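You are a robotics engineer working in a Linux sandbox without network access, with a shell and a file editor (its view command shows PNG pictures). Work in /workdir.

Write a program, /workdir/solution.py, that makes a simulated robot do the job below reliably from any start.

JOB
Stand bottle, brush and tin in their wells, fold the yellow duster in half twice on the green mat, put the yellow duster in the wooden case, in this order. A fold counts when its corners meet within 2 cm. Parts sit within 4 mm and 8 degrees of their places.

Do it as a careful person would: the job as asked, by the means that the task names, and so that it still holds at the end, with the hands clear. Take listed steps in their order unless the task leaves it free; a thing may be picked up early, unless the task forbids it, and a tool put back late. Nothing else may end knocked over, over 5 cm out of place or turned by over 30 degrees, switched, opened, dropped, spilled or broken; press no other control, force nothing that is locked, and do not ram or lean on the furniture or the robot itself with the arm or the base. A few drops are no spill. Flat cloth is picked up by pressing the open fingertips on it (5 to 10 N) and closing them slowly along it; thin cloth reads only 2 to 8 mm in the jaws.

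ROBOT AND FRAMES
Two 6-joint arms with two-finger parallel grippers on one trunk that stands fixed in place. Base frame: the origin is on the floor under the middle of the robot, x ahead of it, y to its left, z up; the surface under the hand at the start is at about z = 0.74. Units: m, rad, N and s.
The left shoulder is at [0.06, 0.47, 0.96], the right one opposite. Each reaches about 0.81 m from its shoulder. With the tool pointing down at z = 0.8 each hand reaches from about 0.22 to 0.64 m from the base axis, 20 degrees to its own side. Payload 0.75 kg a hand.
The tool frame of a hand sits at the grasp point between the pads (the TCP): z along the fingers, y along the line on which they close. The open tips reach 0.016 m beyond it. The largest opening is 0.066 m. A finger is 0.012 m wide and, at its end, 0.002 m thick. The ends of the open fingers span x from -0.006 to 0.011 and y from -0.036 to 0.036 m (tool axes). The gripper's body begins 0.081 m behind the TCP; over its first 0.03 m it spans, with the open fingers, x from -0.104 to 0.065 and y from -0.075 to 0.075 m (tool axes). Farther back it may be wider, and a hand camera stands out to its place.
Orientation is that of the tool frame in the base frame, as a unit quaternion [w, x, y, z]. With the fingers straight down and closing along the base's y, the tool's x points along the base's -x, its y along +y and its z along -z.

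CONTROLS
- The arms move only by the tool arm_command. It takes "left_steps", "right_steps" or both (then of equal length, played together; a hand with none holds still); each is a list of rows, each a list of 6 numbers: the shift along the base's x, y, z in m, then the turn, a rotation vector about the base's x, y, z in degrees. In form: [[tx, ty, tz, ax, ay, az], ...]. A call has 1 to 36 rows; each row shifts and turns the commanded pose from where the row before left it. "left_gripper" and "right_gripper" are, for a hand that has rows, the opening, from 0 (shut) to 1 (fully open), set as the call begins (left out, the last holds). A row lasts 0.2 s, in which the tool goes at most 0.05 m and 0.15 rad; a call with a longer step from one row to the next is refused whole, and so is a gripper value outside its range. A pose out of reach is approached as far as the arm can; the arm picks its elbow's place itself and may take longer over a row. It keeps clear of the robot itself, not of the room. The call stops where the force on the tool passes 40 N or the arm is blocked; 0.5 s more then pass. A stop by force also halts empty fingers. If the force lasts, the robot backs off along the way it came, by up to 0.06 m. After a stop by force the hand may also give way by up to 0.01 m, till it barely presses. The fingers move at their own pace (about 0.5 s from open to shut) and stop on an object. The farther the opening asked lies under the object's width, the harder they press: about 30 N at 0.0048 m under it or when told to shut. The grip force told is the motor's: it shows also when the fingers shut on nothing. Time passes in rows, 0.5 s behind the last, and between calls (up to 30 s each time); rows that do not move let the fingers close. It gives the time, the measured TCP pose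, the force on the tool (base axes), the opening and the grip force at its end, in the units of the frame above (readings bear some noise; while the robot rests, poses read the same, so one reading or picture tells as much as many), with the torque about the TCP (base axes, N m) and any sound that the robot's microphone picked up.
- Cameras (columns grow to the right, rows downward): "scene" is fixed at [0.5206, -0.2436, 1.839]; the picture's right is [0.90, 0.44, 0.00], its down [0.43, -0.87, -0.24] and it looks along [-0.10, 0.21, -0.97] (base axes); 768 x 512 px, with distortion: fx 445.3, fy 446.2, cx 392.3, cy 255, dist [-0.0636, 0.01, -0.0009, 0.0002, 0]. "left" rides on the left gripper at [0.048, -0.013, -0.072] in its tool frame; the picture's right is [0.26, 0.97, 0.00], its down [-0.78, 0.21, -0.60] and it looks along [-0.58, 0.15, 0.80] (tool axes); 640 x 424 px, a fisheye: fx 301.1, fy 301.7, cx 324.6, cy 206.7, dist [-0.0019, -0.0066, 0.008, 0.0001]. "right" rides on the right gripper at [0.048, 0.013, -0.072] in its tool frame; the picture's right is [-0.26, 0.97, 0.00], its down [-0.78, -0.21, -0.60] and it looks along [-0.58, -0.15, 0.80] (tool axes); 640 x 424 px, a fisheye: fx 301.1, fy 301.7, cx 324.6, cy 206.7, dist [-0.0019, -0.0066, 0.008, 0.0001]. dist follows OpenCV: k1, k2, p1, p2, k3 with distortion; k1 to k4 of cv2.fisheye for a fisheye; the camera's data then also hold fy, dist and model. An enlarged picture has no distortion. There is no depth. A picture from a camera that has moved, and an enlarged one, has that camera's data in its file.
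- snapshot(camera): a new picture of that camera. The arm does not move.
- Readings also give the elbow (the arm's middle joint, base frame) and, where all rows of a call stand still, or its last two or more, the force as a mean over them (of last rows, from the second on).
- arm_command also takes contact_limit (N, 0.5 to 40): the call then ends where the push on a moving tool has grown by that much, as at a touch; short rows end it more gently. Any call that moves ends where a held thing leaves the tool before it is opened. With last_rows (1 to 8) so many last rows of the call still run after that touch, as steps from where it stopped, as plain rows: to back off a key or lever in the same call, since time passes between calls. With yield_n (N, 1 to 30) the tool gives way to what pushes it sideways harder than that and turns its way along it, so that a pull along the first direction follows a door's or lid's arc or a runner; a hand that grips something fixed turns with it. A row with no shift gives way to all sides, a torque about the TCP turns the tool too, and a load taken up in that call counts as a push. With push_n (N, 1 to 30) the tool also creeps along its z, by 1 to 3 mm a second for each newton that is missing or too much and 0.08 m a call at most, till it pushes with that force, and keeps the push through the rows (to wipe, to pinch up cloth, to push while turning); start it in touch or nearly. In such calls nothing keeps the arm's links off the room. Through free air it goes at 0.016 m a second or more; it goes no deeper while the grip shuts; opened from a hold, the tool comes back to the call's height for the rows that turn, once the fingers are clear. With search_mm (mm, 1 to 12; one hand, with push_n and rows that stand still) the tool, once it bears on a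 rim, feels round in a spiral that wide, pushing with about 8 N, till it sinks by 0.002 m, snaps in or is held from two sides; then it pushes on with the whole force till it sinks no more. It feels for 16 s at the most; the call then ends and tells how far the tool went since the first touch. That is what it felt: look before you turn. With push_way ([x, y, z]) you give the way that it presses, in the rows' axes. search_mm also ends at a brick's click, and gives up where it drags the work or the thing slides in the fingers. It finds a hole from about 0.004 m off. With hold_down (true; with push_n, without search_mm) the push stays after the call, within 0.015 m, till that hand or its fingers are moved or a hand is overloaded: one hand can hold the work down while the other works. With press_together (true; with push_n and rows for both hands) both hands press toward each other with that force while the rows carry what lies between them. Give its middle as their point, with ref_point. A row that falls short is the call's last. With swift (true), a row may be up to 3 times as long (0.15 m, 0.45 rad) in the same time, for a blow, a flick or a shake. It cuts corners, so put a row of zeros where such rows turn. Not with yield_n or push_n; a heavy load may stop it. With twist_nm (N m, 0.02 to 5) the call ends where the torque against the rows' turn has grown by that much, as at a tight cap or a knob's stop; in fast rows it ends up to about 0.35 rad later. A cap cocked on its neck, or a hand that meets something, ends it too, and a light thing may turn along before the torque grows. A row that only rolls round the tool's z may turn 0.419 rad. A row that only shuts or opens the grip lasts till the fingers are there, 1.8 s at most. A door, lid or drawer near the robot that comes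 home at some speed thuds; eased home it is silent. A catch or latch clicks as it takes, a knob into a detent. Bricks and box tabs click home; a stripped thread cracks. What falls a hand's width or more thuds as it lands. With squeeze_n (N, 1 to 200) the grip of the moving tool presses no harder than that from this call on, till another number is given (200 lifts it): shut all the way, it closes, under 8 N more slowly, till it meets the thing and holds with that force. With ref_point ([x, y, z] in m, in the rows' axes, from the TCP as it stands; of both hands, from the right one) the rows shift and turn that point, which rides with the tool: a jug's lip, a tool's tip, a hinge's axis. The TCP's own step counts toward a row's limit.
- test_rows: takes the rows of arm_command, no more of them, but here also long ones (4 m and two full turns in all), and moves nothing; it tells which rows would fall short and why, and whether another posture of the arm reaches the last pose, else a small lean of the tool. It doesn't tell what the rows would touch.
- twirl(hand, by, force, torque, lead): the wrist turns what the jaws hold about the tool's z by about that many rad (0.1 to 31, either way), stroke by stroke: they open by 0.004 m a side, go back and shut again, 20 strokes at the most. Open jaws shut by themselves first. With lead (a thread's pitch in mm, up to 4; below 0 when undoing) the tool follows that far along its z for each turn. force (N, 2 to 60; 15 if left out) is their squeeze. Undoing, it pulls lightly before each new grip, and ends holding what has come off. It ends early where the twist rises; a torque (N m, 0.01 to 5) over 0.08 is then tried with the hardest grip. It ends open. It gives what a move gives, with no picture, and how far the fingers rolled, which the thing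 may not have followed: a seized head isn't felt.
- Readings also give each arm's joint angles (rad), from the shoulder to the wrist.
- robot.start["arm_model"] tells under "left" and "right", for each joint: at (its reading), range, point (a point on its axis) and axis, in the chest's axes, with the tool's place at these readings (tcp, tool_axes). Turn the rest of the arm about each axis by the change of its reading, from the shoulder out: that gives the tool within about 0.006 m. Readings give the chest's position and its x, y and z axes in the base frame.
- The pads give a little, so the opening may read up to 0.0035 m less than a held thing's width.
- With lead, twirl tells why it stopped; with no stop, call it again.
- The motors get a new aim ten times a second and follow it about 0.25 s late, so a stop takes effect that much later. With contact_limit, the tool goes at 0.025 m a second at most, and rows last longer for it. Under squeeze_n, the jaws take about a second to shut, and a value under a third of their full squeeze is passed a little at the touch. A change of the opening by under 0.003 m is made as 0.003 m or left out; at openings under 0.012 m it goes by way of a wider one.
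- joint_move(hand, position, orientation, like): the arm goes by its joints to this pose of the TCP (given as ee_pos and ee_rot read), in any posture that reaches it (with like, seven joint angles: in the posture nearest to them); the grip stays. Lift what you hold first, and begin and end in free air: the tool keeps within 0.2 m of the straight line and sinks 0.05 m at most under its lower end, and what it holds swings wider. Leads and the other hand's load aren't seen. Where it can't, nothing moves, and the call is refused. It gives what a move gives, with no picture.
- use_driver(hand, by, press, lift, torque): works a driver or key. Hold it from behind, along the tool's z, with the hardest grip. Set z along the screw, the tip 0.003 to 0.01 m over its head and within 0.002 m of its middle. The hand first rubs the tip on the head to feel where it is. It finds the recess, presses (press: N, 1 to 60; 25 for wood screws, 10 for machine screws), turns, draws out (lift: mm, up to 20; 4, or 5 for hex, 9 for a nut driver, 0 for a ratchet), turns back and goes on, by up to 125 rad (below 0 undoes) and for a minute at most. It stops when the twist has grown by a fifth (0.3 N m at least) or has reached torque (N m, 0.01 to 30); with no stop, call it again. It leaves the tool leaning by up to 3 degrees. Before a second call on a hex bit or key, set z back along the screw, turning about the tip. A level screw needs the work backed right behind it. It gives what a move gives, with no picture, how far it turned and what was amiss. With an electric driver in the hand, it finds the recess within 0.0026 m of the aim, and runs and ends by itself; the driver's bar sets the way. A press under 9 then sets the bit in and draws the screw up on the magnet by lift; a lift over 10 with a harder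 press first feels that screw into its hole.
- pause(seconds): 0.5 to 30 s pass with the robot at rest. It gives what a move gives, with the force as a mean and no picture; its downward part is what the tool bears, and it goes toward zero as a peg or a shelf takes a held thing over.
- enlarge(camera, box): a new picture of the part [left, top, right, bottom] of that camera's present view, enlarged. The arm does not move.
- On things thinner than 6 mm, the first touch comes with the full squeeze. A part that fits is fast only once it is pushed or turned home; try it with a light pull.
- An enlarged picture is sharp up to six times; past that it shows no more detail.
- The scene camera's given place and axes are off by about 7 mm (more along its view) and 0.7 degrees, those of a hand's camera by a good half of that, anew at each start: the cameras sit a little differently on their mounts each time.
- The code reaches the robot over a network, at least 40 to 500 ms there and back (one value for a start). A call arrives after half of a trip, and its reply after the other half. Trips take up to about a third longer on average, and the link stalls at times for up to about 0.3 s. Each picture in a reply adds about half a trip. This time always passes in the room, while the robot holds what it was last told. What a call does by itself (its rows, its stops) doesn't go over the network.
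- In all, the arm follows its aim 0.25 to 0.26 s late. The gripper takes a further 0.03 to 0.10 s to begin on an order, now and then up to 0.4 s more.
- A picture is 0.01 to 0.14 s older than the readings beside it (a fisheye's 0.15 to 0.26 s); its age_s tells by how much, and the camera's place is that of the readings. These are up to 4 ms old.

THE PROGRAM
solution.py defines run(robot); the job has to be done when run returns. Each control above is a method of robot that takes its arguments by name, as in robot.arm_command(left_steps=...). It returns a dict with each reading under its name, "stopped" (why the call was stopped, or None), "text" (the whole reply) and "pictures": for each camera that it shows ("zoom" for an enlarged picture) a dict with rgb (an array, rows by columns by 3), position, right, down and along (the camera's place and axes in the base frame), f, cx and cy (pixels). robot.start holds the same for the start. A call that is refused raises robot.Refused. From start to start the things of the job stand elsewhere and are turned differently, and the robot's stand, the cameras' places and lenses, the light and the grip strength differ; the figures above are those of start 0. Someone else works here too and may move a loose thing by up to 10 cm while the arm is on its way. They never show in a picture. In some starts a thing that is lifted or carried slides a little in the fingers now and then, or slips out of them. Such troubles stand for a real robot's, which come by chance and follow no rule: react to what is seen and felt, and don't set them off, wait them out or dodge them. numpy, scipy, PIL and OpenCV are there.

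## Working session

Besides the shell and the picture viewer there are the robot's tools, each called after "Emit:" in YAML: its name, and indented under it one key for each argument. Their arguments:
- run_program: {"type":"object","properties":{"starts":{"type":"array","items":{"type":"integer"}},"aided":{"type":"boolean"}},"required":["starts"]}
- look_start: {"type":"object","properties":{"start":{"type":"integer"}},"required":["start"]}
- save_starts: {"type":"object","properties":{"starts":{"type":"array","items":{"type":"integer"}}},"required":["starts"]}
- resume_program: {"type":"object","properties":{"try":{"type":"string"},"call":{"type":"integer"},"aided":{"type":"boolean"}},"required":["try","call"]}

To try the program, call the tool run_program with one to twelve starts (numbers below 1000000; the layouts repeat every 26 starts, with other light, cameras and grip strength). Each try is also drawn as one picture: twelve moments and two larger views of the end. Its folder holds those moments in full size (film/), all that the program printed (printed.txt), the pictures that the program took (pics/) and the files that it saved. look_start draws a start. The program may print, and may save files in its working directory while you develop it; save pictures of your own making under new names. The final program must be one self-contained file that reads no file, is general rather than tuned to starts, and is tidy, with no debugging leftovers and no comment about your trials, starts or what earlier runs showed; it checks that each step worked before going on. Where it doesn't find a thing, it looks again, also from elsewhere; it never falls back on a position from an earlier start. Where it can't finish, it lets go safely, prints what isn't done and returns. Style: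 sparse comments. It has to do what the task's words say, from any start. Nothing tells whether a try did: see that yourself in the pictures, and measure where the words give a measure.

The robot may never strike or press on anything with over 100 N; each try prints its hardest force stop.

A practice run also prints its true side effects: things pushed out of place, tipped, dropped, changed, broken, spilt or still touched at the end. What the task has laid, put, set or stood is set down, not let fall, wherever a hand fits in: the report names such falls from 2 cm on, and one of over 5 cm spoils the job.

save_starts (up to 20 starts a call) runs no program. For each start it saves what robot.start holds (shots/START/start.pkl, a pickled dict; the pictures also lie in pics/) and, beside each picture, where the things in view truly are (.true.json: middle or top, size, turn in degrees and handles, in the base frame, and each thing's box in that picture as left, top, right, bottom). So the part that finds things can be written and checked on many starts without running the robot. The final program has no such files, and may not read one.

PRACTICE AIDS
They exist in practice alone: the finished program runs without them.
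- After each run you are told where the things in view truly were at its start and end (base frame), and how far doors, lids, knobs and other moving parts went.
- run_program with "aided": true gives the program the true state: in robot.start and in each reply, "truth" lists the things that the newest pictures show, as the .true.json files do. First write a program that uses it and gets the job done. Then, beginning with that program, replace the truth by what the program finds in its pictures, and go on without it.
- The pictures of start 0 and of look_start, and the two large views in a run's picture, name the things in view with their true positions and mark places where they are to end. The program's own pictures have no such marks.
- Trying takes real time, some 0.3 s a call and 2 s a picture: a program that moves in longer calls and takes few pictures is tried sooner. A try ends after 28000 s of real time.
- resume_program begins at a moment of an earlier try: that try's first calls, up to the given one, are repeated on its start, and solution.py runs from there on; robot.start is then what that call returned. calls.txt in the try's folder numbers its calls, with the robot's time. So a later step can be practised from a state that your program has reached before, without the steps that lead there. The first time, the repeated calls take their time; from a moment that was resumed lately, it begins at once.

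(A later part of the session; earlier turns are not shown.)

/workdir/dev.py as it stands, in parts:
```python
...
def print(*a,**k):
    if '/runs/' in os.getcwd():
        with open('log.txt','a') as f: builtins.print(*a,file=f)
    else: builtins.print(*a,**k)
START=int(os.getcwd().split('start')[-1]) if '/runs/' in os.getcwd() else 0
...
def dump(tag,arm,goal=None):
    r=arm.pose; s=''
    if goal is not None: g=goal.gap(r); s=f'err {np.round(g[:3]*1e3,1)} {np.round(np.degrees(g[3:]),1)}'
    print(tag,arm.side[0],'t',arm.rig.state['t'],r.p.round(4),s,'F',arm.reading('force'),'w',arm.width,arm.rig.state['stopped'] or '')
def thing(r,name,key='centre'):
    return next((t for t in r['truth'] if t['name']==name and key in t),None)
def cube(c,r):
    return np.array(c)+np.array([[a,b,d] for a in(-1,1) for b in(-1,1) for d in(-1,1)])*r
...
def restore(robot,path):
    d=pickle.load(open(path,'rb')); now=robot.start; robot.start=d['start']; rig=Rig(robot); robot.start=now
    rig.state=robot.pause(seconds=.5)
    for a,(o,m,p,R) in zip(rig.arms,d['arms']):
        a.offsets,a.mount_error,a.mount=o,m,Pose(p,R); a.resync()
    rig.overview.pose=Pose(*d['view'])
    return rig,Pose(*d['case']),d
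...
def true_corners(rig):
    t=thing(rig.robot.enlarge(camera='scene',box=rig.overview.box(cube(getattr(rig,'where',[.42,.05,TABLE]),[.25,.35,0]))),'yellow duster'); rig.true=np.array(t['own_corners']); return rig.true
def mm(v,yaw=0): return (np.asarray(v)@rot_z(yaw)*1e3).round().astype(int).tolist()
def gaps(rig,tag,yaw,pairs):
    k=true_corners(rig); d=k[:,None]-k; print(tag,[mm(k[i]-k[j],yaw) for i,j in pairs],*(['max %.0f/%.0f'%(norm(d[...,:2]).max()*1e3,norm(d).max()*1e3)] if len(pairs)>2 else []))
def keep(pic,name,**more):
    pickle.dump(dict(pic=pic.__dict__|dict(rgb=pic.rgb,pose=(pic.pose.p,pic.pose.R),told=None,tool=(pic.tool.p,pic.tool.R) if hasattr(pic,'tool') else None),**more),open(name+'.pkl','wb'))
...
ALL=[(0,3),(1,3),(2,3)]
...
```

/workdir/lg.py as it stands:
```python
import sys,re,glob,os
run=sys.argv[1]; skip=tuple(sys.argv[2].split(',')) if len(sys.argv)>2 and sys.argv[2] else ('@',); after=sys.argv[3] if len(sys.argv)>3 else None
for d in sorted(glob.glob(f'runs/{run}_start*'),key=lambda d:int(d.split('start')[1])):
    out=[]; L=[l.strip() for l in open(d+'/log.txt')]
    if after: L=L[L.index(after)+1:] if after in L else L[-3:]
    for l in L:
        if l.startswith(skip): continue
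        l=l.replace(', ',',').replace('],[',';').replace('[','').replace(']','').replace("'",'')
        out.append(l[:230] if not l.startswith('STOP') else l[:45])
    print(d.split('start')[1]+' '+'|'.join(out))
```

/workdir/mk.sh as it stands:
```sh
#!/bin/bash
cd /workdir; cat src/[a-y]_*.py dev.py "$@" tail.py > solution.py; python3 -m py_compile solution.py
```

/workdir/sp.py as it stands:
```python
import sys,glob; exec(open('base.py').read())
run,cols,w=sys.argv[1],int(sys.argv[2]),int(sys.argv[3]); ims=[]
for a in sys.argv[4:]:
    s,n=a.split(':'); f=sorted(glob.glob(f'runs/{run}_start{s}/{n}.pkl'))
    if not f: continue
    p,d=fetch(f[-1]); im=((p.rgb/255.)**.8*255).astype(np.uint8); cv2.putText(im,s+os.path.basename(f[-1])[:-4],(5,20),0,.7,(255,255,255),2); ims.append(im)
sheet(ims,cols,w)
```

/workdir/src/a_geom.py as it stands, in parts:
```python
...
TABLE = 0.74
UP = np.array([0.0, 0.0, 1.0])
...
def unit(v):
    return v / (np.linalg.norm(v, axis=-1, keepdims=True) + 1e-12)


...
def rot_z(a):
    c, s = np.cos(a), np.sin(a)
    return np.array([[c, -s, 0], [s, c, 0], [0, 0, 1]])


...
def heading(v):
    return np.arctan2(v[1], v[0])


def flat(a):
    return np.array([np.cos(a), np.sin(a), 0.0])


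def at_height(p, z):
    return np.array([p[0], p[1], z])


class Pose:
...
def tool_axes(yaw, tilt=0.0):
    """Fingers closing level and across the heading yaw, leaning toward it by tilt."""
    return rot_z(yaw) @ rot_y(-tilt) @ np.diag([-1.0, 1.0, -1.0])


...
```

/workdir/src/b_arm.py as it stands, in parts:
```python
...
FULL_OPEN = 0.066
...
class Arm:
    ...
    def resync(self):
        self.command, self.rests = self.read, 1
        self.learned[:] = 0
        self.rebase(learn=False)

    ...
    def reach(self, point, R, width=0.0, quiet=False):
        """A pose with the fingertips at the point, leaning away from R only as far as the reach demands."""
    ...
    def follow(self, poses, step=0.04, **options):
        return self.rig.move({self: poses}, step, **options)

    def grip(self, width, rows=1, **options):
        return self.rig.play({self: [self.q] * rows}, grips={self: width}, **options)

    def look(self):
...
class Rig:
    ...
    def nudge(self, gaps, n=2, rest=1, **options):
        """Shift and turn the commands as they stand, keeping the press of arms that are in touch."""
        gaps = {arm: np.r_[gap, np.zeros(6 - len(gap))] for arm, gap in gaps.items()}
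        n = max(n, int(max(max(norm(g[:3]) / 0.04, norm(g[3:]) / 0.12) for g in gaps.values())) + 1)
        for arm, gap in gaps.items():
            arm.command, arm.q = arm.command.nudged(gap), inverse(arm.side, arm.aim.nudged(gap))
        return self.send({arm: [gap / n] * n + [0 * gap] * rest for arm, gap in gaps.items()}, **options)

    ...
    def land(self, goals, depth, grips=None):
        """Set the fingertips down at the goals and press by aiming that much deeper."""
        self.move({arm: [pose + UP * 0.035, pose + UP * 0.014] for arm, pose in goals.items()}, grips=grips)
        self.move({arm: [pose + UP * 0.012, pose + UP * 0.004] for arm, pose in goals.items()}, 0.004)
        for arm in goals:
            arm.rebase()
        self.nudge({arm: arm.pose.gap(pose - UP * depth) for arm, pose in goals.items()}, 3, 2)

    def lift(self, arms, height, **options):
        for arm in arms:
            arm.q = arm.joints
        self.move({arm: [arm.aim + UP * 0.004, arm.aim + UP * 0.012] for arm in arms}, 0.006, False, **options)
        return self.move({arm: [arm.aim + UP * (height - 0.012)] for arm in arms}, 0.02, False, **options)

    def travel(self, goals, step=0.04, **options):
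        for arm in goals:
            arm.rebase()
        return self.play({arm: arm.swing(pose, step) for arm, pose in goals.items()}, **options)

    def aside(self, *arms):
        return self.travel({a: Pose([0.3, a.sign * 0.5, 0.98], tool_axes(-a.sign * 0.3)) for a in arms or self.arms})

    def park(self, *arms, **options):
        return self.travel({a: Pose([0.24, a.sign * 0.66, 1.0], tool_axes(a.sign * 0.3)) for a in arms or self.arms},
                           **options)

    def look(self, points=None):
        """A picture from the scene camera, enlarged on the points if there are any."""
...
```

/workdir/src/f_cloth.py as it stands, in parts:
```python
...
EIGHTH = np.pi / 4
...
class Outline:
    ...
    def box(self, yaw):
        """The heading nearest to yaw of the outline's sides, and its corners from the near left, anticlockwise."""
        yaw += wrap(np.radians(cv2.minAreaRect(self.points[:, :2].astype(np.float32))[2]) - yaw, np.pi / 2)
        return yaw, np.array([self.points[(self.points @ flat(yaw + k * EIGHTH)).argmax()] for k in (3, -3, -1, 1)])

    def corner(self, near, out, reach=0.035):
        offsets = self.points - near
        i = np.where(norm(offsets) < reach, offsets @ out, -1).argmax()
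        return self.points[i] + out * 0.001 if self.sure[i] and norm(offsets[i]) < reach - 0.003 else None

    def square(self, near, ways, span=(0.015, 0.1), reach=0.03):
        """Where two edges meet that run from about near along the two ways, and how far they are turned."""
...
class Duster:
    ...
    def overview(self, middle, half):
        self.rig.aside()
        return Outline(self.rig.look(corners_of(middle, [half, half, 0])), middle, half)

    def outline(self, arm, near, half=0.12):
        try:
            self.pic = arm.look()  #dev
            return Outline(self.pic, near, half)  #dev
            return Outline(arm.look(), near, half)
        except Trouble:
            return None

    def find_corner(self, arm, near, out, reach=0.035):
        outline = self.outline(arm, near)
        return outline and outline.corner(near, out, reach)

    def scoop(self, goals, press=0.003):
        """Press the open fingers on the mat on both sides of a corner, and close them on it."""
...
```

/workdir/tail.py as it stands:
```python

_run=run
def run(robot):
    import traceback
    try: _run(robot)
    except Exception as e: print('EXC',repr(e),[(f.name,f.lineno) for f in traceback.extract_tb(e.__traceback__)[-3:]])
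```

```bash
cd /workdir; python3 lg.py 057 wall,case; for s in 3 10 13 2; do echo == $s; sed -n 80,96p runs/057_start$s/calls.txt | cut -c1-100; done; cat base.py
```

```text
0 scoop -0:1.9,-1:2.4|at 25,1;22,6|below -51 15 -1 16,2;10,0|off -1,1,1;0,-1,0|h1 8,-4,16;12,14,5|e1 2,-3,18;6,13,1|moved 0,0;0,0|scoop -0:2.2|up2 8,1,-8|G True 7,-11 9,-4|servo 1 1 -27,-19,19|held 21,4,6;-22,-18,29;-14,-12,36 max 48/53|e2 20,3,7;-1,11,16;-3,9,14 max 24/25|pat 20,3,7;-1,16,11;-6,12,11 max 27/28|deep 17,-11;10,12;4,12;-17,-25|scoop 3:2.4|up 10,-4,47;5,0,20;3,-2,33 max 10/48|in 236,25,-4;235,37,-21;229,27,-18 max 237/238|free 237,19,-6;235,36,-19;228,36,-19 max 238/238|CASE 236,9,-14;236,39,-17;228,52,-20 max 240/240
2 scoop 1:1.3,-2:1.5|at 23,0;23,0|below -54 24 2 5,0;-2,-2|off 1,1,1;0,-3,-1|h1 12,-10,16;7,6,7|e1 9,-5,7;9,7,4|moved 0,0;1,1|STOP row 1 (left hand): the force on the tool|scoop 3:3.8|up2 9,1,-5|G False 6,-8 2,-5|servo 3 -2 -25,-14,16|held 14,-9,0;-30,-19,25;-24,-14,34 max 45/52|e2 14,-10,0;-8,4,16;-8,5,18 max 26/32|pat 14,-10,0;-7,8,12;-5,6,11 max 27/30|deep 4,-16;-1,10;0,8;-22,-22|scoop 3:1.7|up 3,-18,2;-5,-10,17;0,2,29 max 20/34|in -6,-24,4;237,24,5;247,11,16 max 255/255|free -7,-24,4;235,25,6;246,16,5 max 256/256|CASE -7,-24,4;235,25,7;245,19,5 max 256/256
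3 scoop -0:1.7,-0:1.7|at 25,0;24,-1|below -51 15 -2 2,6;0,3|off 1,0,2;0,1,0|h1 8,-7,14;8,13,15|e1 6,0,2;6,9,10|moved 0,0;0,0|scoop -1:1.7|up2 3,0,-1|G True 3,2 2,-1|servo 2 -1 -10,-17,20|held 4,0,1;-6,-8,29;-6,-8,32 max 13/34|e2 4,3,0;5,2,19;0,1,19 max 5/20|z 3|pat 5,5,0;18,32,8;16,32,9 max 37/38|deep 7,-2;36,4;35,6;16,-1|scoop 0:2.3|up 8,-7,0;33,2,31;33,2,34 max 33/48|in -1,-47,0;255,-57,12;255,-57,15 max 261/261|free -1,-47,0;249,-51,7;257,-47,15 max 262/262|z 2|CASE 3,-49,0;224,-48,5;254,-62,5 max 261/261
8 EXC Trouble(a corner of the duster is not where it was seen) (run,1715),(first_fold,1188),(take_hem,1151)
10 scoop 1:2.2,-1:1.6|at 27,-3;25,2|below -50 18 1 -3,9;-2,5|off 1,0,0;-1,0,2|h1 8,-9,12;10,14,8|e1 11,-2,2;8,10,1|moved 0,0;0,0|scoop 2:2.2|up2 8,1,-1|G True 6,7 1,-8|servo 2 0 -19,-15,18|held 1,-3,0;-19,-10,26;-17,-9,32 max 22/37|e2 1,-3,0;-6,7,15;-5,6,17 max 12/20|pat 1,-3,0;-6,11,8;-3,12,9 max 16/18|deep -2,-3;4,12;7,10;-10,4|scoop 1:4.8|up 0,1,10;3,0,-1;6,4,7 max 7/11|in 1,1,10;3,0,0;6,4,8 max 7/10|free 8,4,12;10,10,3;13,8,5 max 15/16|CASE 20,3,5;26,24,0;31,28,0 max 42/42
13 STOP row 6 (left hand): the force on the tool|STOP row 1 (right hand): the force on the too|scoop 1:1.7,0:1.3|at 24,-1;22,2|below -53 25 1 0,5;1,3|off 0,0,1;-1,0,2|h1 3,-6,12;12,15,18|e1 5,0,2;5,10,5|moved 0,0;0,0|scoop 2:1.9|up2 6,1,-2|G True 9,2 4,1|servo 2 0 -22,-20,27|held 6,1,1;-16,-18,39;-13,-15,43 max 30/49|e2 6,1,2;-9,17,20;-2,4,17 max 22/29|z 6|pat 6,1,1;-8,23,1;0,16,8 max 26/26|deep 4,-4;14,19;12,9;-8,17|scoop 1:5.7|up -2,-5,37;6,0,45;4,-6,53 max 9/53|in 195,55,13;202,59,22;200,57,29 max 210/211|free 197,61,1;201,82,5;207,67,10 max 218/218|z 4|CASE 197,66,-2;206,81,-2;212,77,1 max 225/225
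14 scoop -1:0.0,1:2.1|scoop -1:0.0|scoop -1:0.0|EXC Trouble("the dusters corners could not be picked up") (run,1715),(first_fold,1188),(take_hem,1160)
22 STOP row 6 (left hand): the force on the tool|scoop 2:1.3,-0:1.6|at 24,-2;22,-3|below -46 -3 1 -3,1;-5,-1|off 1,1,0;0,-2,-1|h1 11,-11,16;4,7,12|e1 3,-11,11;11,5,4|moved 2,-1;-1,-1|scoop 38:0.0|up2 11,-4,4|G True -2,8 -11,-3|servo 0 None -50,-19,16|held -11,-3,11;-284,-8,4;-289,2,0 max 289/289|e2 -11,-3,11;-284,-8,4;-289,2,0 max 289/289|z 4|pat -4,4,12;-277,6,1;-290,-6,0 max 290/290|deep -1,5;-218,171;-235,169;-19,11|scoop 2:6.9|up 4,7,2;-198,157,-36;-212,155,-36 max 263/266|in 5,7,4;-224,-46,-20;-240,-74,-20 max 258/259|free 11,3,19;-220,-50,-7;-235,-78,-7 max 260/261|z 3|CASE 23,4,9;-222,-72,0;-223,-95,-9 max 265/266
== 3
80 133.6 s arm_command
81 133.8 s snapshot
82 135.7 s arm_command
83 135.8 s snapshot
84 136.2 s enlarge
85 138.2 s arm_command
86 141.7 s arm_command
87 141.9 s snapshot
88 146.3 s arm_command
89 146.6 s enlarge
90 150.4 s arm_command
91 152.9 s arm_command
92 156.0 s arm_command
93 157.8 s arm_command
94 161.5 s arm_command
95 161.7 s enlarge
96 162.0 s enlarge
== 10
80 140.7 s snapshot
81 140.9 s enlarge
82 143.9 s arm_command
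83 147.4 s arm_command
84 147.6 s snapshot
85 152.1 s arm_command
86 152.3 s enlarge
87 156.1 s arm_command
88 159.8 s arm_command
89 162.9 s arm_command
90 166.0 s arm_command
91 169.7 s arm_command
92 169.9 s enlarge
93 170.2 s enlarge
94 170.4 s enlarge
95 174.4 s arm_command
96 174.5 s snapshot
== 13
80 157.2 s arm_command
81 161.1 s arm_command
82 161.6 s snapshot
83 166.5 s arm_command
84 167.0 s enlarge
85 171.2 s arm_command
86 173.8 s arm_command
87 177.1 s arm_command
88 178.9 s arm_command
89 182.8 s arm_command
90 183.3 s enlarge
91 183.9 s enlarge
92 184.6 s enlarge
93 189.0 s arm_command
94 189.5 s snapshot
95 190.1 s enlarge
96 191.7 s arm_command
== 2
80 122.7 s arm_command
81 122.8 s snapshot
82 124.0 s arm_command
83 124.1 s snapshot
84 125.4 s arm_command
85 125.5 s snapshot
86 125.6 s enlarge
87 127.5 s arm_command
88 130.9 s arm_command
89 131.0 s snapshot
90 135.2 s arm_command
91 135.3 s enlarge
92 138.9 s arm_command
93 142.5 s arm_command
94 145.5 s arm_command
95 148.5 s arm_command
96 152.3 s arm_command
for _f in sorted(__import__('glob').glob('src/[a-y]_*.py'))+['dev.py']: exec(open('/workdir/'+_f).read())
np.set_printoptions(linewidth=200,suppress=True,precision=4)
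def draw(pic,shape,pose,hidden=None,im=None,k=1):
    if im is None: im=cv2.resize(pic.rgb,None,fx=k,fy=k,interpolation=cv2.INTER_CUBIC)
    pts,uv,n,step=seen_edges(pic,shape,pose,hidden)
    if len(uv)==0: return im
    off=match_edges(cv2.GaussianBlur(pic.rgb.astype(np.float32),(0,0),.7),uv,n,step,2.5)
    for p,o in zip(uv,off): cv2.circle(im,tuple(np.round(((p+.5)*k-.5)*8).astype(int)),9,(0,255,255) if abs(o)<1 else (255,0,255),-1,cv2.LINE_AA,3)
    return im
def sheet(ims,cols,w,out='v/a.png'):
    ims=[cv2.resize(i,(w,int(i.shape[0]*w/i.shape[1])),interpolation=cv2.INTER_AREA) for i in ims]; rows=[]
    for i in range(0,len(ims),cols):
        r=ims[i:i+cols]; h=max(x.shape[0] for x in r); R=np.zeros((h,w*cols,3),np.uint8)
        for j,x in enumerate(r): R[:x.shape[0],j*w:(j+1)*w]=x
        rows.append(R)
    cv2.imwrite(out,np.vstack(rows)[...,::-1])
import glob
class A: pass
def replay(f):
    p,d=fetch(f); b=Bench.__new__(Bench); b.parts=all_parts(); b.n=0; b.case=Pose(*d['case']); b.arm=A(); b.arm.look=lambda:p
    part=next(x for x in b.parts if x.name in os.path.basename(f))
    for x in b.parts[:b.parts.index(part)]: x.seated=True
    global keep; keep=lambda *a,**k:0
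    c,h,seat=b.over_well(part,b.case,Pose(*d['hand'])); filled=[x.name for x in b.parts if x.seated]
    im=draw(p,lambda e:case_shape(e,filled),c or b.case,p.hidden); im=draw(p,part.shapes[0],part.pose,None,im=im); im[p.hidden>0]=im[p.hidden>0]*.8
    return b.info,im
def see(f):
    p,d=fetch(f); part=next(x for x in all_parts() if x.name in os.path.basename(f)); near=Pose(*d['near'])
    fit=part.fit(p,near,np.hstack([np.diag(level_spread(.007,.056)),sway(p,near,.003,.006)]))
    return draw(p,part.shapes[0],fit.pose,p.hidden)
```

```bash
cd /workdir; cat > e34.py <<'EOF'
def run(robot):
    rig,case,_=restore(robot,f'/workdir/cache/{START}.pkl'); L,R=rig.arms; d=Duster(rig); rig.where=[.45,.2,TABLE]
    case=Pose([.5,.53,TABLE],rot_z(EIGHTH))
    k=true_corners(rig); G=at_height(k.mean(0),TABLE); out=flat(np.pi/2-.1)
    o=d.overview(G-out*.09,.14); keep(rig.look(cube(G-out*.09,[.12,.12,0])),'a0'); yaw,c=o.box(EIGHTH); G=c[3]; out=unit(c[3]-c[1]); h=heading(out)
    gaps(rig,'0',h,ALL)
    point=G-out*DEEP; axes=tool_axes(h+TURN)
    rig.travel({L:L.reach(point,axes)+UP*.05},grips={L:FULL_OPEN},rest=1)
    rig.land({L:L.reach(point+UP*.004,axes,FULL_OPEN)},.002)
    rig.nudge({L:np.zeros(3)},5,0,push_n=8); dump('push',L)
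    keep(L.look(),'a1')
    for w in (.05,.035,.02,.01,0):
        rig.nudge({L:np.zeros(3)},3,0,grips={L:w},squeeze_n=30)
    dump('shut',L); L.resync(); gaps(rig,'shut',h,ALL); keep(rig.look(cube(G-out*.09,[.12,.12,0])),'a2')
    rig.lift([L],.09,rest=2); dump('up',L); gaps(rig,'up',h,ALL); print(mm(rig.true-L.tip,h)); keep(L.look(),'a3')
    rig.travel({R:R.reach(G-out*.25+UP*.07,tool_axes(h,1.0))},rest=1); keep(R.look(),'a4'); rig.aside(R)
    L.follow([L.reach(point+UP*.008,axes)],.008,rest=1); gaps(rig,'down',h,ALL)
    L.grip(FULL_OPEN,5); L.follow([L.aim+UP*.07],.01); rig.aside(L); gaps(rig,'end',h,ALL); keep(rig.look(cube(G-out*.09,[.12,.12,0])),'a5')
DEEP=.07; TURN=np.pi
EOF
./mk.sh e34.py
```

```text
(no output)
```

Emit:
resume_program:
  try: "057_start3"
  call: 89
  aided: true

```text
start 3: the program ran to its end; ended at 204 s after 33 calls; force stops 0; side effects: none; picture: runs/058_start3/film.png
truly, at the start (base frame, m): fluid bottle middle [0.598, 0.371, 0.782], turned 158.0 degrees; record brush middle [0.685, 0.352, 0.759], turned 141.0 degrees; putty tin middle [0.308, 0.308, 0.757], turned 151.0 degrees; yellow duster middle [0.498, -0.175, 0.74], its own corners [[0.372, -0.02, 0.741], [0.362, -0.309, 0.741], [0.615, -0.323, 0.741], [0.625, -0.035, 0.743]], 100% lying open; green mat top [0.435, 0.02, 0.74], turned 90.0 degrees; wooden case top [0.496, 0.16, 0.745], turned -90.0 degrees
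truly, at the end (base frame, m): fluid bottle middle [0.644, 0.423, 0.782], turned 30.0 degrees; record brush middle [0.685, 0.352, 0.759], turned 141.0 degrees; putty tin middle [0.246, 0.33, 0.757], turned -135.0 degrees; yellow duster middle [0.491, 0.06, 0.746], its own corners [[0.497, 0.147, 0.741], [0.499, 0.148, 0.76], [0.51, 0.147, 0.753], [0.496, 0.142, 0.741]], 28% lying open; green mat top [0.435, 0.02, 0.74], turned 90.0 degrees; wooden case top [0.472, 0.51, 0.745], turned -47.0 degrees; switch spacer middle [0.475, -0.618, 0.807], turned -90.0 degrees; switch spacer middle [0.475, -0.618, 0.783], turned -90.0 degrees; green wafer middle [0.475, -0.65, 0.795], turned -90.0 degrees; scrap tray middle [0.49, -0.45, 0.752], turned -90.0 degrees; switch spacer middle [0.475, -0.682, 0.807], turned -90.0 degrees; wooden case middle [0.494, 0.529, 0.755], turned -47.0 degrees; selector base middle [0.475, -0.65, 0.8], turned -90.0 degrees; burnt wafer middle [0.61, -0.66, 0.743], turned -98.0 degrees; new wafer middle [0.45, -0.845, 0.765], turned -90.0 degrees
```

```bash
cd /workdir; cat runs/058_start3/log.txt; python3 sp.py 058 3 520 3:a0 3:a1 3:a2 3:a3 3:a4 3:a5
```

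```text
0 [[5, -1, 0], [5, -2, 19], [1, 1, 19]] max 5/20
push l t 164.0 [0.495 0.073 0.759]  F [-6.3, 5.0, 11.4] w 0.066 
shut l t 177.1 [0.497 0.071 0.758]  F [-3.6, 1.3, 8.8] w 0.002 
shut [[5, -1, 0], [3, -5, 20], [-21, -17, 36]] max 31/48
up l t 181.4 [0.496 0.072 0.845]  F [0.7, 0.2, -6.0] w 0.002 
up [[4, -1, 0], [5, 0, 19], [-24, -30, 106]] max 43/114
[[70, 7, -87], [71, 8, -68], [42, -23, 19], [66, 7, -87]]
down [[5, -1, 0], [6, 0, 19], [-11, -1, 41]] max 17/44
end [[5, -1, 0], [6, -2, 19], [6, -13, 12]] max 15/20
```

View /workdir/v/a.png

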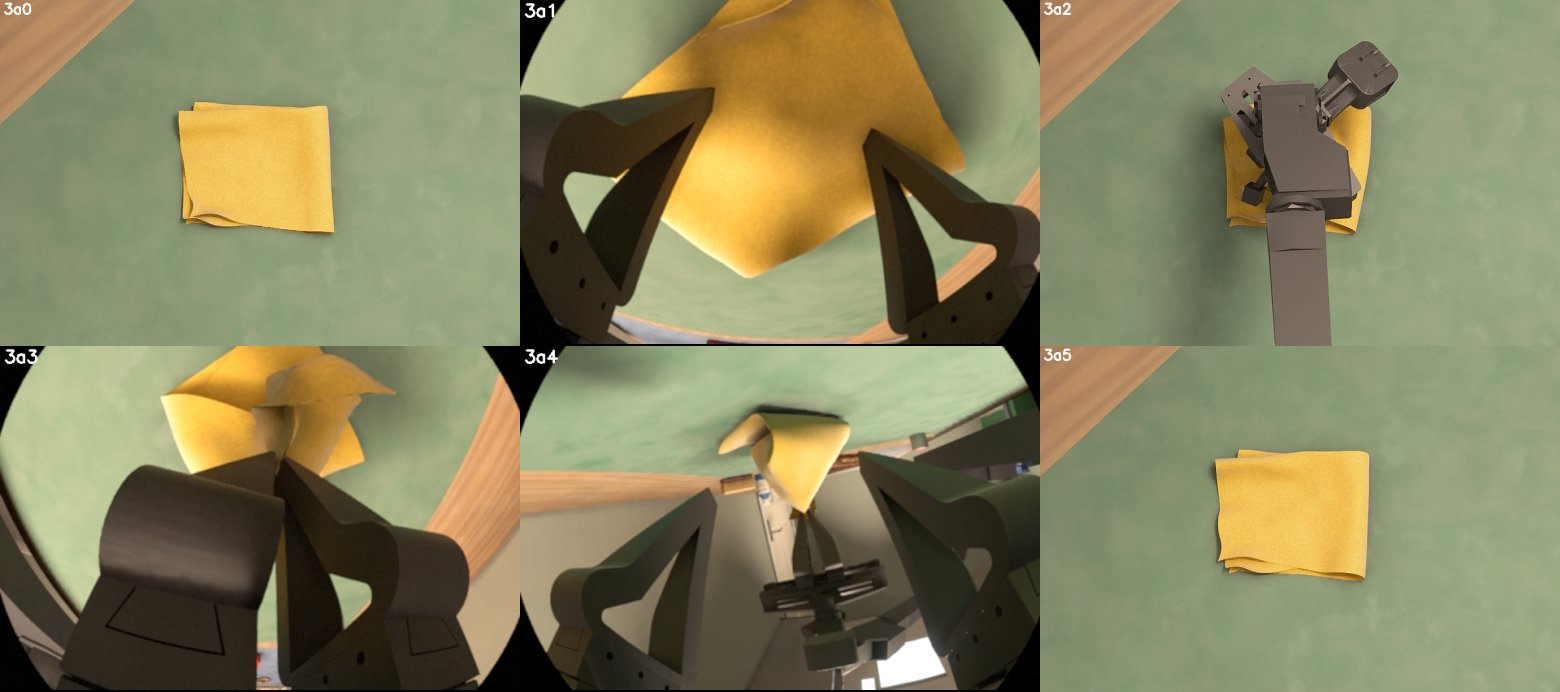

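```bash
cd /workdir; cat > e34.py <<'EOF'
def run(robot):
    rig,case,_=restore(robot,f'/workdir/cache/{START}.pkl'); L,R=rig.arms; d=Duster(rig); rig.where=[.45,0,TABLE]
    k=true_corners(rig); G=at_height(k.mean(0),TABLE); out=flat(np.pi/2-.1)
    o=d.overview(G-out*.09,.14); yaw,c=o.box(EIGHTH); F=c[1]; out=unit(c[3]-c[1]); h=heading(out)
    gaps(rig,'0',h,ALL)
    axes=tool_axes(h,.14)
    rig.travel({R:R.reach(F+out*DEEP,axes)+UP*.05},grips={R:FULL_OPEN},rest=1)
    F=d.find_corner(R,F,-out); keep(d.pic,'a0'); point=F+out*DEEP
    d.scoop({R:R.reach(point,axes,FULL_OPEN)},.004); gaps(rig,'shut',h,ALL); keep(R.look(),'a1')
    rig.lift([R],.03); R.follow([R.reach(point-out*.04+UP*.07,axes)],.015,rest=2); dump('up',R); gaps(rig,'up',h,ALL); keep(R.look(),'a2')
    rig.travel({L:L.reach(point+[-.08,.17,.1],tool_axes(h-np.pi+.4,.9))},rest=1); keep(L.look(),'a3'); rig.aside(L)
    R.follow([R.reach(point-out*.15+UP*.06,axes),R.reach(point-out*.2+UP*.03,axes),R.reach(point-out*.205+UP*.008,axes)],.015,rest=1); gaps(rig,'down',h,ALL)
    R.grip(.04,5); R.follow([R.aim+UP*.07],.01); keep(R.look(),'a4'); rig.park(R); gaps(rig,'end',h,ALL); keep(rig.look(cube(G-out*.29,[.12,.12,0])),'a5')
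DEEP=.022
EOF
./mk.sh e34.py
```

```text
(no output)
```

Emit:
resume_program:
  try: "057_start3"
  call: 89
  aided: true

```text
start 3: the program ran to its end; ended at 194 s after 29 calls; force stops 0; side effects: none; picture: runs/059_start3/film.png
truly, at the start (base frame, m): fluid bottle middle [0.598, 0.371, 0.782], turned 158.0 degrees; record brush middle [0.685, 0.352, 0.759], turned 141.0 degrees; putty tin middle [0.308, 0.308, 0.757], turned 151.0 degrees; yellow duster middle [0.498, -0.175, 0.74], its own corners [[0.372, -0.02, 0.741], [0.362, -0.309, 0.741], [0.615, -0.323, 0.741], [0.625, -0.035, 0.743]], 100% lying open; green mat top [0.435, 0.02, 0.74], turned 90.0 degrees; wooden case top [0.496, 0.16, 0.745], turned -90.0 degrees
truly, at the end (base frame, m): fluid bottle middle [0.644, 0.423, 0.782], turned 30.0 degrees; record brush middle [0.685, 0.352, 0.759], turned 141.0 degrees; putty tin middle [0.246, 0.33, 0.757], turned -135.0 degrees; yellow duster middle [0.472, -0.155, 0.747], its own corners [[0.488, -0.063, 0.742], [0.487, -0.068, 0.756], [0.473, -0.073, 0.756], [0.485, -0.069, 0.741]], 25% lying open; green mat top [0.435, 0.02, 0.74], turned 90.0 degrees; switch spacer middle [0.475, -0.682, 0.807], turned -90.0 degrees; switch spacer middle [0.475, -0.618, 0.807], turned -90.0 degrees; green wafer middle [0.475, -0.65, 0.795], turned -90.0 degrees; wooden case middle [0.494, 0.529, 0.755], turned -47.0 degrees; switch spacer middle [0.475, -0.618, 0.783], turned -90.0 degrees; selector base middle [0.475, -0.65, 0.8], turned -90.0 degrees; new wafer middle [0.45, -0.845, 0.765], turned -90.0 degrees; scrap tray middle [0.49, -0.45, 0.752], turned -90.0 degrees; scale plate middle [0.545, -0.845, 0.764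], turned -90.0 degrees; parking board middle [0.55, -0.845, 0.751], turned -90.0 degrees
```

```bash
cd /workdir; cat runs/059_start3/log.txt; python3 sp.py 059 3 520 3:a0 3:a1 3:a2 3:a3 3:a4 3:a5
```

```text
0 [[5, -1, 0], [5, -2, 19], [1, 1, 19]] max 5/20
scoop ['-0:2.0']
shut [[5, -2, 0], [8, -1, 16], [4, 4, 17]] max 8/18
up r t 170.6 [ 0.484 -0.047  0.826]  F [11.0, 12.6, -2.5] w 0.002 
up [[4, -2, 1], [3, 0, 7], [-3, 8, 6]] max 12/13
down [[5, -3, 1], [0, -3, 14], [-6, 12, 15]] max 19/23
end [[6, -2, 1], [1, -2, 15], [-5, 12, 15]] max 18/23
```

View /workdir/v/a.png

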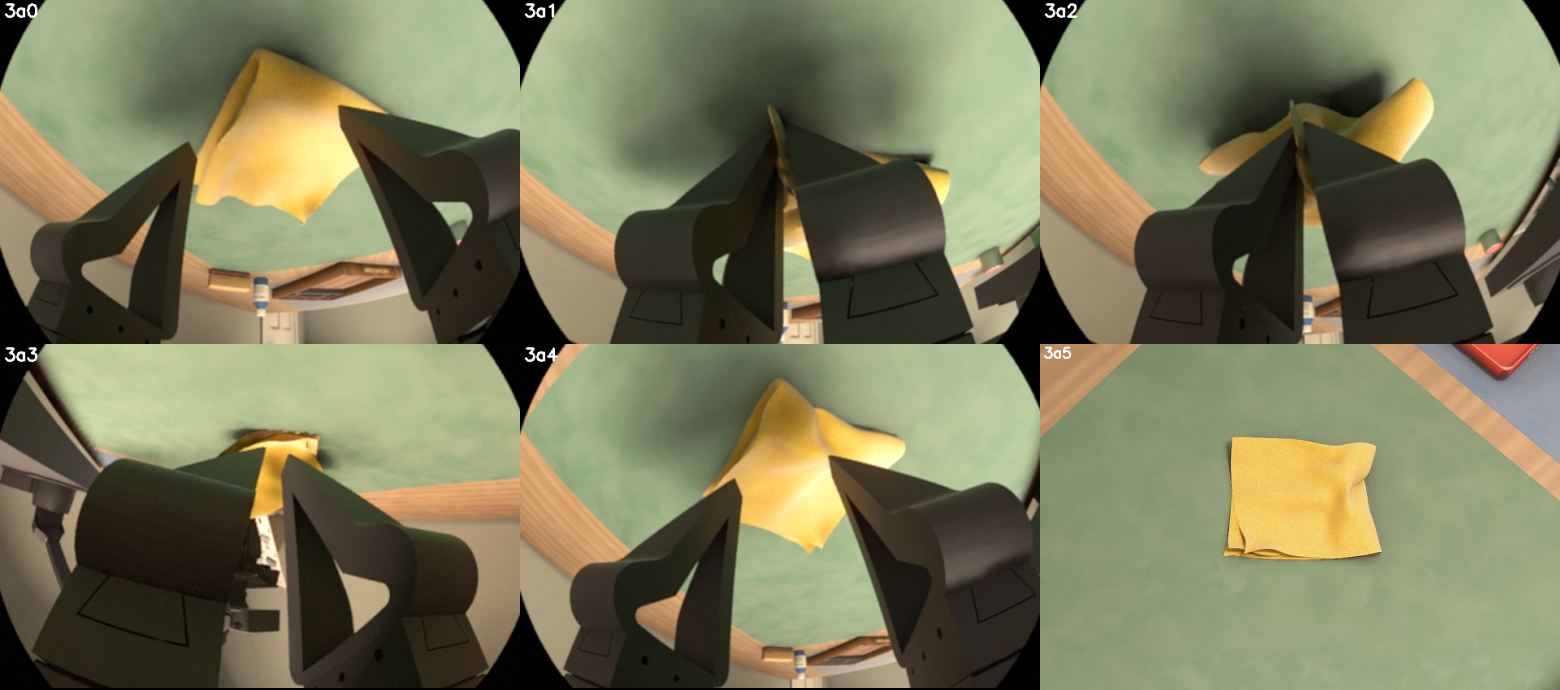

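```bash
cd /workdir; cat > e34.py <<'EOF'
def run(robot):
    rig,case,_=restore(robot,f'/workdir/cache/{START}.pkl'); L,R=rig.arms; d=Duster(rig); rig.where=[.45,0,TABLE]
    k=true_corners(rig); G=at_height(k.mean(0),TABLE); out=flat(np.pi/2-.1)
    o=d.overview(G-out*.09,.14); yaw,c=o.box(EIGHTH); F=c[1]; out=unit(c[3]-c[1]); h=heading(out); s=unit(c[3]-c[2]); v=np.cross(s,UP); hs=heading(s)
    gaps(rig,'0',hs,ALL)
    axes=tool_axes(h,.14)
    rig.travel({R:R.reach(F+out*DEEP,axes)+UP*.05},grips={R:FULL_OPEN},rest=1)
    F=d.find_corner(R,F,-out); point=F+out*DEEP
    d.scoop({R:R.reach(point,axes,FULL_OPEN)},.005); gaps(rig,'shut',hs,ALL); keep(R.look(),'a1')
    R.follow([R.reach(point-out*.01+UP*.015,axes),R.reach(point-out*.05+UP*.045,axes)],.01,free=False,rest=2); gaps(rig,'up',hs,ALL); keep(rig.look(cube(G-out*.14,[.12,.12,0])),'a2')
    R.follow([R.reach(point-out*.15+UP*.045,axes),R.reach(point-out*.2+UP*.02,axes),R.reach(point-out*.205+UP*.004,axes)],.015,rest=1); gaps(rig,'down',hs,ALL)
    R.grip(.04,5); R.follow([R.aim+UP*.07],.01); keep(R.look(),'a3'); rig.park(R); gaps(rig,'end',hs,ALL); keep(rig.look(cube(G-out*.29,[.12,.12,0])),'a4')
    F=F-out*.205
    rig.travel({R:R.reach(F+UP*.08,axes)},grips={R:0})
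    for dd in (.015,.03,.045,.06,.08):
        P=R.reach(F+out*dd,axes); R.follow([P+UP*.04,P+UP*.002,P+UP*.04],.01)
    rig.park(R); gaps(rig,'pat',hs,ALL); keep(rig.look(cube(G-out*.29,[.12,.12,0])),'a5')
DEEP=.03
EOF
./mk.sh e34.py
```

```text
(no output)
```

Emit:
resume_program:
  try: "057_start3"
  call: 89
  aided: true

```text
start 3: the program ran to its end; ended at 210 s after 33 calls; force stops 0; side effects: none; picture: runs/060_start3/film.png
truly, at the start (base frame, m): fluid bottle middle [0.598, 0.371, 0.782], turned 158.0 degrees; record brush middle [0.685, 0.352, 0.759], turned 141.0 degrees; putty tin middle [0.308, 0.308, 0.757], turned 151.0 degrees; yellow duster middle [0.498, -0.175, 0.74], its own corners [[0.372, -0.02, 0.741], [0.362, -0.309, 0.741], [0.615, -0.323, 0.741], [0.625, -0.035, 0.743]], 100% lying open; green mat top [0.435, 0.02, 0.74], turned 90.0 degrees; wooden case top [0.496, 0.16, 0.745], turned -90.0 degrees
truly, at the end (base frame, m): fluid bottle middle [0.644, 0.423, 0.782], turned 30.0 degrees; record brush middle [0.685, 0.352, 0.759], turned 141.0 degrees; putty tin middle [0.246, 0.33, 0.757], turned -135.0 degrees; yellow duster middle [0.474, -0.143, 0.744], its own corners [[0.484, -0.049, 0.741], [0.487, -0.058, 0.759], [0.48, -0.063, 0.759], [0.482, -0.054, 0.741]], 27% lying open; green mat top [0.435, 0.02, 0.74], turned 90.0 degrees; switch spacer middle [0.475, -0.682, 0.807], turned -90.0 degrees; switch spacer middle [0.475, -0.618, 0.807], turned -90.0 degrees; green wafer middle [0.475, -0.65, 0.795], turned -90.0 degrees; switch spacer middle [0.475, -0.618, 0.783], turned -90.0 degrees; wooden case middle [0.494, 0.529, 0.755], turned -47.0 degrees; selector base middle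 [0.475, -0.65, 0.8], turned -90.0 degrees; new wafer middle [0.45, -0.845, 0.765], turned -90.0 degrees; scrap tray middle [0.49, -0.45, 0.752], turned -90.0 degrees; parking board middle [0.55, -0.845, 0.751], turned -90.0 degrees
```

Emit:
resume_program:
  try: "057_start10"
  call: 86
  aided: true

```text
start 10: the program ran to its end; ended at 212 s after 33 calls; force stops 0; side effects: none; picture: runs/061_start10/film.png
truly, at the start (base frame, m): fluid bottle middle [0.644, 0.43, 0.782], turned 54.0 degrees; record brush middle [0.479, 0.422, 0.759], turned 15.0 degrees; putty tin middle [0.575, 0.385, 0.757], turned -39.0 degrees; yellow duster middle [0.55, -0.104, 0.74], its own corners [[0.44, 0.063, 0.741], [0.401, -0.224, 0.741], [0.651, -0.264, 0.741], [0.691, 0.022, 0.743]], 100% lying open; green mat top [0.435, 0.07, 0.74], turned 90.0 degrees; wooden case top [0.496, 0.21, 0.745], turned -90.0 degrees; wooden case middle [0.525, 0.21, 0.755], turned -90.0 degrees
truly, at the end (base frame, m): fluid bottle middle [0.66, 0.434, 0.782], turned 40.0 degrees; record brush middle [0.617, 0.598, 0.759], turned -54.0 degrees; putty tin middle [0.68, 0.52, 0.757], turned 96.0 degrees; yellow duster middle [0.484, -0.164, 0.745], its own corners [[0.507, -0.076, 0.741], [0.484, -0.073, 0.751], [0.48, -0.073, 0.753], [0.5, -0.081, 0.741]], 27% lying open; green mat top [0.435, 0.07, 0.74], turned 90.0 degrees; wooden case top [0.472, 0.501, 0.745], turned -54.0 degrees; switch spacer middle [0.475, -0.632, 0.807], turned -90.0 degrees; wooden case middle [0.496, 0.518, 0.755], turned -54.0 degrees; green wafer middle [0.475, -0.6, 0.795], turned -90.0 degrees; switch spacer middle [0.475, -0.568, 0.807], turned -90.0 degrees;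 switch spacer middle [0.475, -0.568, 0.783], turned -90.0 degrees; new wafer middle [0.45, -0.795, 0.765], turned -90.0 degrees; selector base middle [0.475, -0.6, 0.8], turned -90.0 degrees; scale plate middle [0.545, -0.795, 0.764], turned -90.0 degrees; parking board middle [0.55, -0.795, 0.751], turned -90.0 degrees
```

```bash
cd /workdir; cat runs/06[01]_start*/log.txt; python3 sp.py '06[01]' 4 400 3:a1 3:a3 3:a4 3:a5 10:a1 10:a3 10:a4 10:a5
```

```text
0 [[3, -4, 0], [2, -5, 19], [1, 0, 19]] max 5/20
scoop ['1:7.9']
shut [[3, -4, 0], [5, -7, 17], [7, 1, 18]] max 8/19
up [[3, -6, 0], [-5, -2, 18], [-4, 6, 18]] max 13/22
down [[2, -5, 0], [-6, 0, 17], [-5, 7, 18]] max 13/22
end [[2, -5, 0], [-6, 0, 18], [-4, 7, 18]] max 14/23
pat [[2, -5, 0], [-6, 0, 18], [-5, 8, 18]] max 15/23
0 [[-4, 0, 0], [8, 5, 15], [7, 4, 17]] max 12/20
scoop ['4:3.2']
shut [[-5, -4, 2], [13, 4, 9], [15, 3, 11]] max 20/22
up [[-6, -7, 1], [18, 1, 1], [20, 3, 2]] max 27/27
down [[-4, -8, 0], [19, 3, 6], [20, 5, 7]] max 27/28
end [[-2, -8, 0], [18, 3, 10], [21, 5, 11]] max 27/29
pat [[-2, -8, 0], [18, 4, 10], [21, 6, 12]] max 27/30
```

View /workdir/v/a.png

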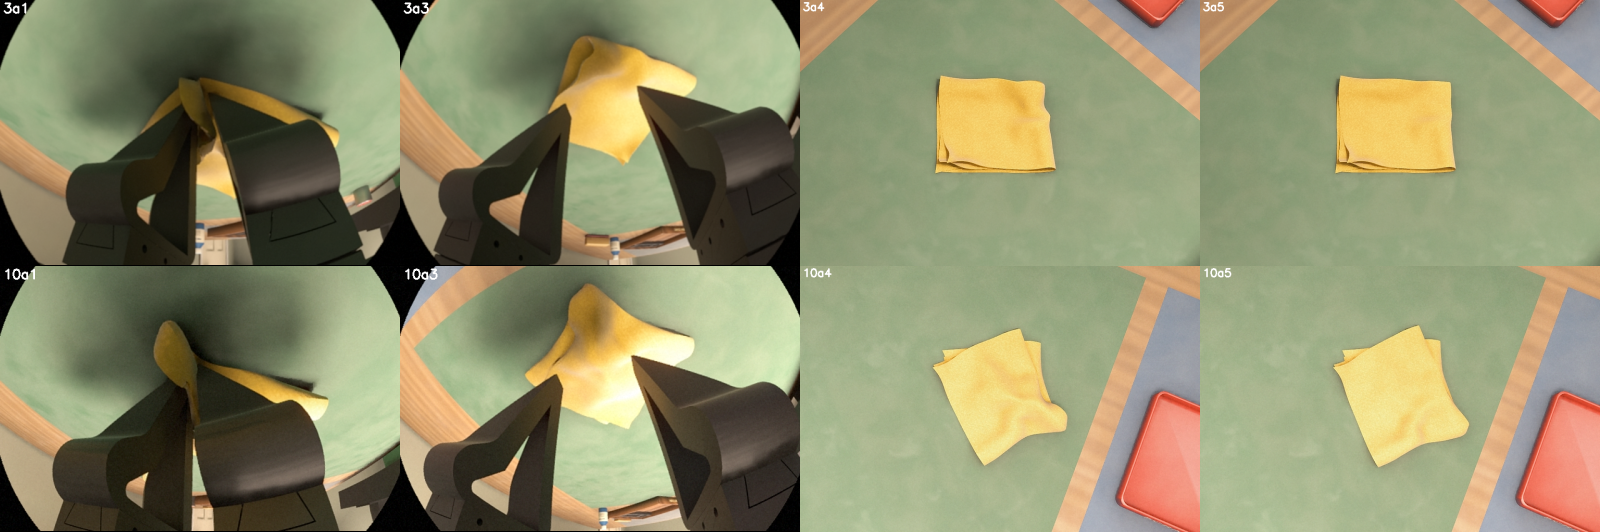

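```bash
cd /workdir; cat > e34.py <<'EOF'
def run(robot):
    rig,case,_=restore(robot,f'/workdir/cache/{START}.pkl'); L,R=rig.arms; d=Duster(rig); rig.where=[.45,0.15,TABLE]
    k=true_corners(rig); G=at_height(k.mean(0),TABLE); out=flat(np.pi/2-.1)
    o=d.overview(G-out*.09,.14); yaw,c=o.box(EIGHTH); out=unit(c[3]-c[1]); h=heading(out)
    gaps(rig,'0',h,ALL); k=rig.true
    t=thing(robot.snapshot(camera='scene'),'yellow duster')
    low=at_height((k[0]+k[3])/2,TABLE); print('outline',mm(c[3]-low,h))
    axes=tool_axes(h+np.pi); point=low-out*DEEP
    rig.travel({L:L.reach(point,axes)+UP*.05},grips={L:FULL_OPEN},rest=1)
    o=d.outline(L,low); keep(d.pic,'a0'); g=o.corner(low,out); sq=o.square(low,(-flat(h+EIGHTH),-flat(h-EIGHTH)))[0]; print('hand',mm(g-low,h),sq is not None and mm(sq-low,h))
    rig.land({L:L.reach(point,axes,FULL_OPEN)},.005); keep(L.look(),'a1')
    for _ in range(2): rig.nudge({L:np.zeros(3)},7,0,grips={L:0},squeeze_n=30)
    L.resync(); print('w',L.width); gaps(rig,'shut',h,ALL)
    rig.lift([L],.04,rest=1); gaps(rig,'up',h,ALL); keep(L.look(),'a2')
    L.follow([L.reach(point+out*.08+UP*.05,axes),L.reach(point+out*.1+UP*.02,axes),L.reach(point+out*.1+UP*.004,axes)],.015,rest=1); gaps(rig,'down',h,ALL)
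    L.grip(.012,5); gaps(rig,'w12',h,ALL); L.grip(.04,5); gaps(rig,'w40',h,ALL); L.follow([L.aim+UP*.05],.01); keep(L.look(),'a3'); gaps(rig,'end',h,ALL)
DEEP=.021
EOF
./mk.sh e34.py
```

```text
(no output)
```

Emit:
resume_program:
  try: "057_start3"
  call: 89
  aided: true

```text
start 3: the program ran to its end; ended at 182 s after 28 calls; force stops 0; side effects: none; picture: runs/062_start3/film.png
truly, at the start (base frame, m): fluid bottle middle [0.598, 0.371, 0.782], turned 158.0 degrees; record brush middle [0.685, 0.352, 0.759], turned 141.0 degrees; putty tin middle [0.308, 0.308, 0.757], turned 151.0 degrees; yellow duster middle [0.498, -0.175, 0.74], its own corners [[0.372, -0.02, 0.741], [0.362, -0.309, 0.741], [0.615, -0.323, 0.741], [0.625, -0.035, 0.743]], 100% lying open; green mat top [0.435, 0.02, 0.74], turned 90.0 degrees; wooden case top [0.496, 0.16, 0.745], turned -90.0 degrees
truly, at the end (base frame, m): fluid bottle middle [0.644, 0.423, 0.782], turned 30.0 degrees; record brush middle [0.685, 0.352, 0.759], turned 141.0 degrees; yellow duster middle [0.484, 0.153, 0.75], its own corners [[0.485, 0.246, 0.746], [0.479, 0.249, 0.759], [0.477, 0.245, 0.762], [0.472, 0.212, 0.741]], 25% lying open; green mat top [0.435, 0.02, 0.74], turned 90.0 degrees; wooden case top [0.472, 0.51, 0.745], turned -47.0 degrees; switch spacer middle [0.475, -0.618, 0.807], turned -90.0 degrees; switch spacer middle [0.475, -0.618, 0.783], turned -90.0 degrees; green wafer middle [0.475, -0.65, 0.795], turned -90.0 degrees; switch spacer middle [0.475, -0.682, 0.807], turned -90.0 degrees; scrap tray middle [0.49, -0.45, 0.752], turned -90.0 degrees; selector base middle [0.475, -0.65, 0.8], turned -90.0 degrees; wooden case middle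 [0.494, 0.529, 0.755], turned -47.0 degrees; burnt wafer middle [0.61, -0.66, 0.743], turned -98.0 degrees; new wafer middle [0.45, -0.845, 0.765], turned -90.0 degrees
```

Emit:
resume_program:
  try: "057_start10"
  call: 86
  aided: true

```text
start 10: the program ran to its end; ended at 190 s after 28 calls; force stops 0; side effects: none; picture: runs/063_start10/film.png
truly, at the start (base frame, m): fluid bottle middle [0.644, 0.43, 0.782], turned 54.0 degrees; record brush middle [0.479, 0.422, 0.759], turned 15.0 degrees; putty tin middle [0.575, 0.385, 0.757], turned -39.0 degrees; yellow duster middle [0.55, -0.104, 0.74], its own corners [[0.44, 0.063, 0.741], [0.401, -0.224, 0.741], [0.651, -0.264, 0.741], [0.691, 0.022, 0.743]], 100% lying open; green mat top [0.435, 0.07, 0.74], turned 90.0 degrees; wooden case top [0.496, 0.21, 0.745], turned -90.0 degrees; wooden case middle [0.525, 0.21, 0.755], turned -90.0 degrees
truly, at the end (base frame, m): fluid bottle middle [0.66, 0.434, 0.782], turned 40.0 degrees; record brush middle [0.617, 0.598, 0.759], turned -54.0 degrees; putty tin middle [0.68, 0.52, 0.757], turned 96.0 degrees; yellow duster middle [0.495, 0.15, 0.747], its own corners [[0.512, 0.223, 0.743], [0.5, 0.233, 0.761], [0.502, 0.236, 0.766], [0.502, 0.231, 0.75]], 25% lying open; green mat top [0.435, 0.07, 0.74], turned 90.0 degrees; wooden case top [0.472, 0.501, 0.745], turned -54.0 degrees; switch spacer middle [0.475, -0.568, 0.807], turned -90.0 degrees; switch spacer middle [0.475, -0.568, 0.783], turned -90.0 degrees; green wafer middle [0.475, -0.6, 0.795], turned -90.0 degrees; switch spacer middle [0.475, -0.632, 0.807], turned -90.0 degrees; selector base middle [0.475, -0.6, 0.8], turned -90.0 degrees; scrap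 tray middle [0.49, -0.4, 0.752], turned -90.0 degrees; wooden case middle [0.496, 0.518, 0.755], turned -54.0 degrees; new wafer middle [0.45, -0.795, 0.765], turned -90.0 degrees; burnt wafer middle [0.61, -0.61, 0.743], turned -98.0 degrees; scale plate middle [0.545, -0.795, 0.764], turned -90.0 degrees
```

Emit:
resume_program:
  try: "057_start13"
  call: 84
  aided: true

```text
start 13: the program ran to its end; ended at 212 s after 28 calls; force stops 2, the hardest at 42 N; side effects: none; picture: runs/064_start13/film.png
truly, at the start (base frame, m): fluid bottle middle [0.661, 0.303, 0.782], turned -94.0 degrees; record brush middle [0.467, 0.367, 0.759], turned -27.0 degrees; putty tin middle [0.346, 0.286, 0.757], turned -169.0 degrees; yellow duster middle [0.499, -0.167, 0.74], its own corners [[0.367, -0.018, 0.741], [0.369, -0.307, 0.741], [0.622, -0.31, 0.741], [0.62, -0.021, 0.743]], 100% lying open; green mat top [0.435, 0.02, 0.74], turned 90.0 degrees; wooden case top [0.496, 0.16, 0.745], turned -90.0 degrees; wooden case middle [0.525, 0.16, 0.755], turned -90.0 degrees
truly, at the end (base frame, m): fluid bottle middle [0.661, 0.303, 0.782], turned -94.0 degrees; record brush middle [0.445, 0.411, 0.759], turned 2.0 degrees; putty tin middle [0.241, 0.323, 0.757], turned -42.0 degrees; yellow duster middle [0.513, 0.145, 0.764], its own corners [[0.539, 0.223, 0.789], [0.52, 0.231, 0.772], [0.517, 0.22, 0.804], [0.536, 0.205, 0.778]], 20% lying open; green mat top [0.435, 0.02, 0.74], turned 90.0 degrees; wooden case top [0.365, 0.284, 0.745], turned -86.0 degrees; wooden case middle [0.394, 0.286, 0.755], turned -86.0 degrees; switch spacer middle [0.475, -0.618, 0.807], turned -90.0 degrees; switch spacer middle [0.475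, -0.618, 0.783], turned -90.0 degrees; green wafer middle [0.475, -0.65, 0.795], turned -90.0 degrees; switch spacer middle [0.475, -0.682, 0.807], turned -90.0 degrees; scrap tray middle [0.49, -0.45, 0.752], turned -90.0 degrees; selector base middle [0.475, -0.65, 0.8], turned -90.0 degrees; burnt wafer middle [0.61, -0.66, 0.743], turned -98.0 degrees; new wafer middle [0.45, -0.845, 0.765], turned -90.0 degrees
```

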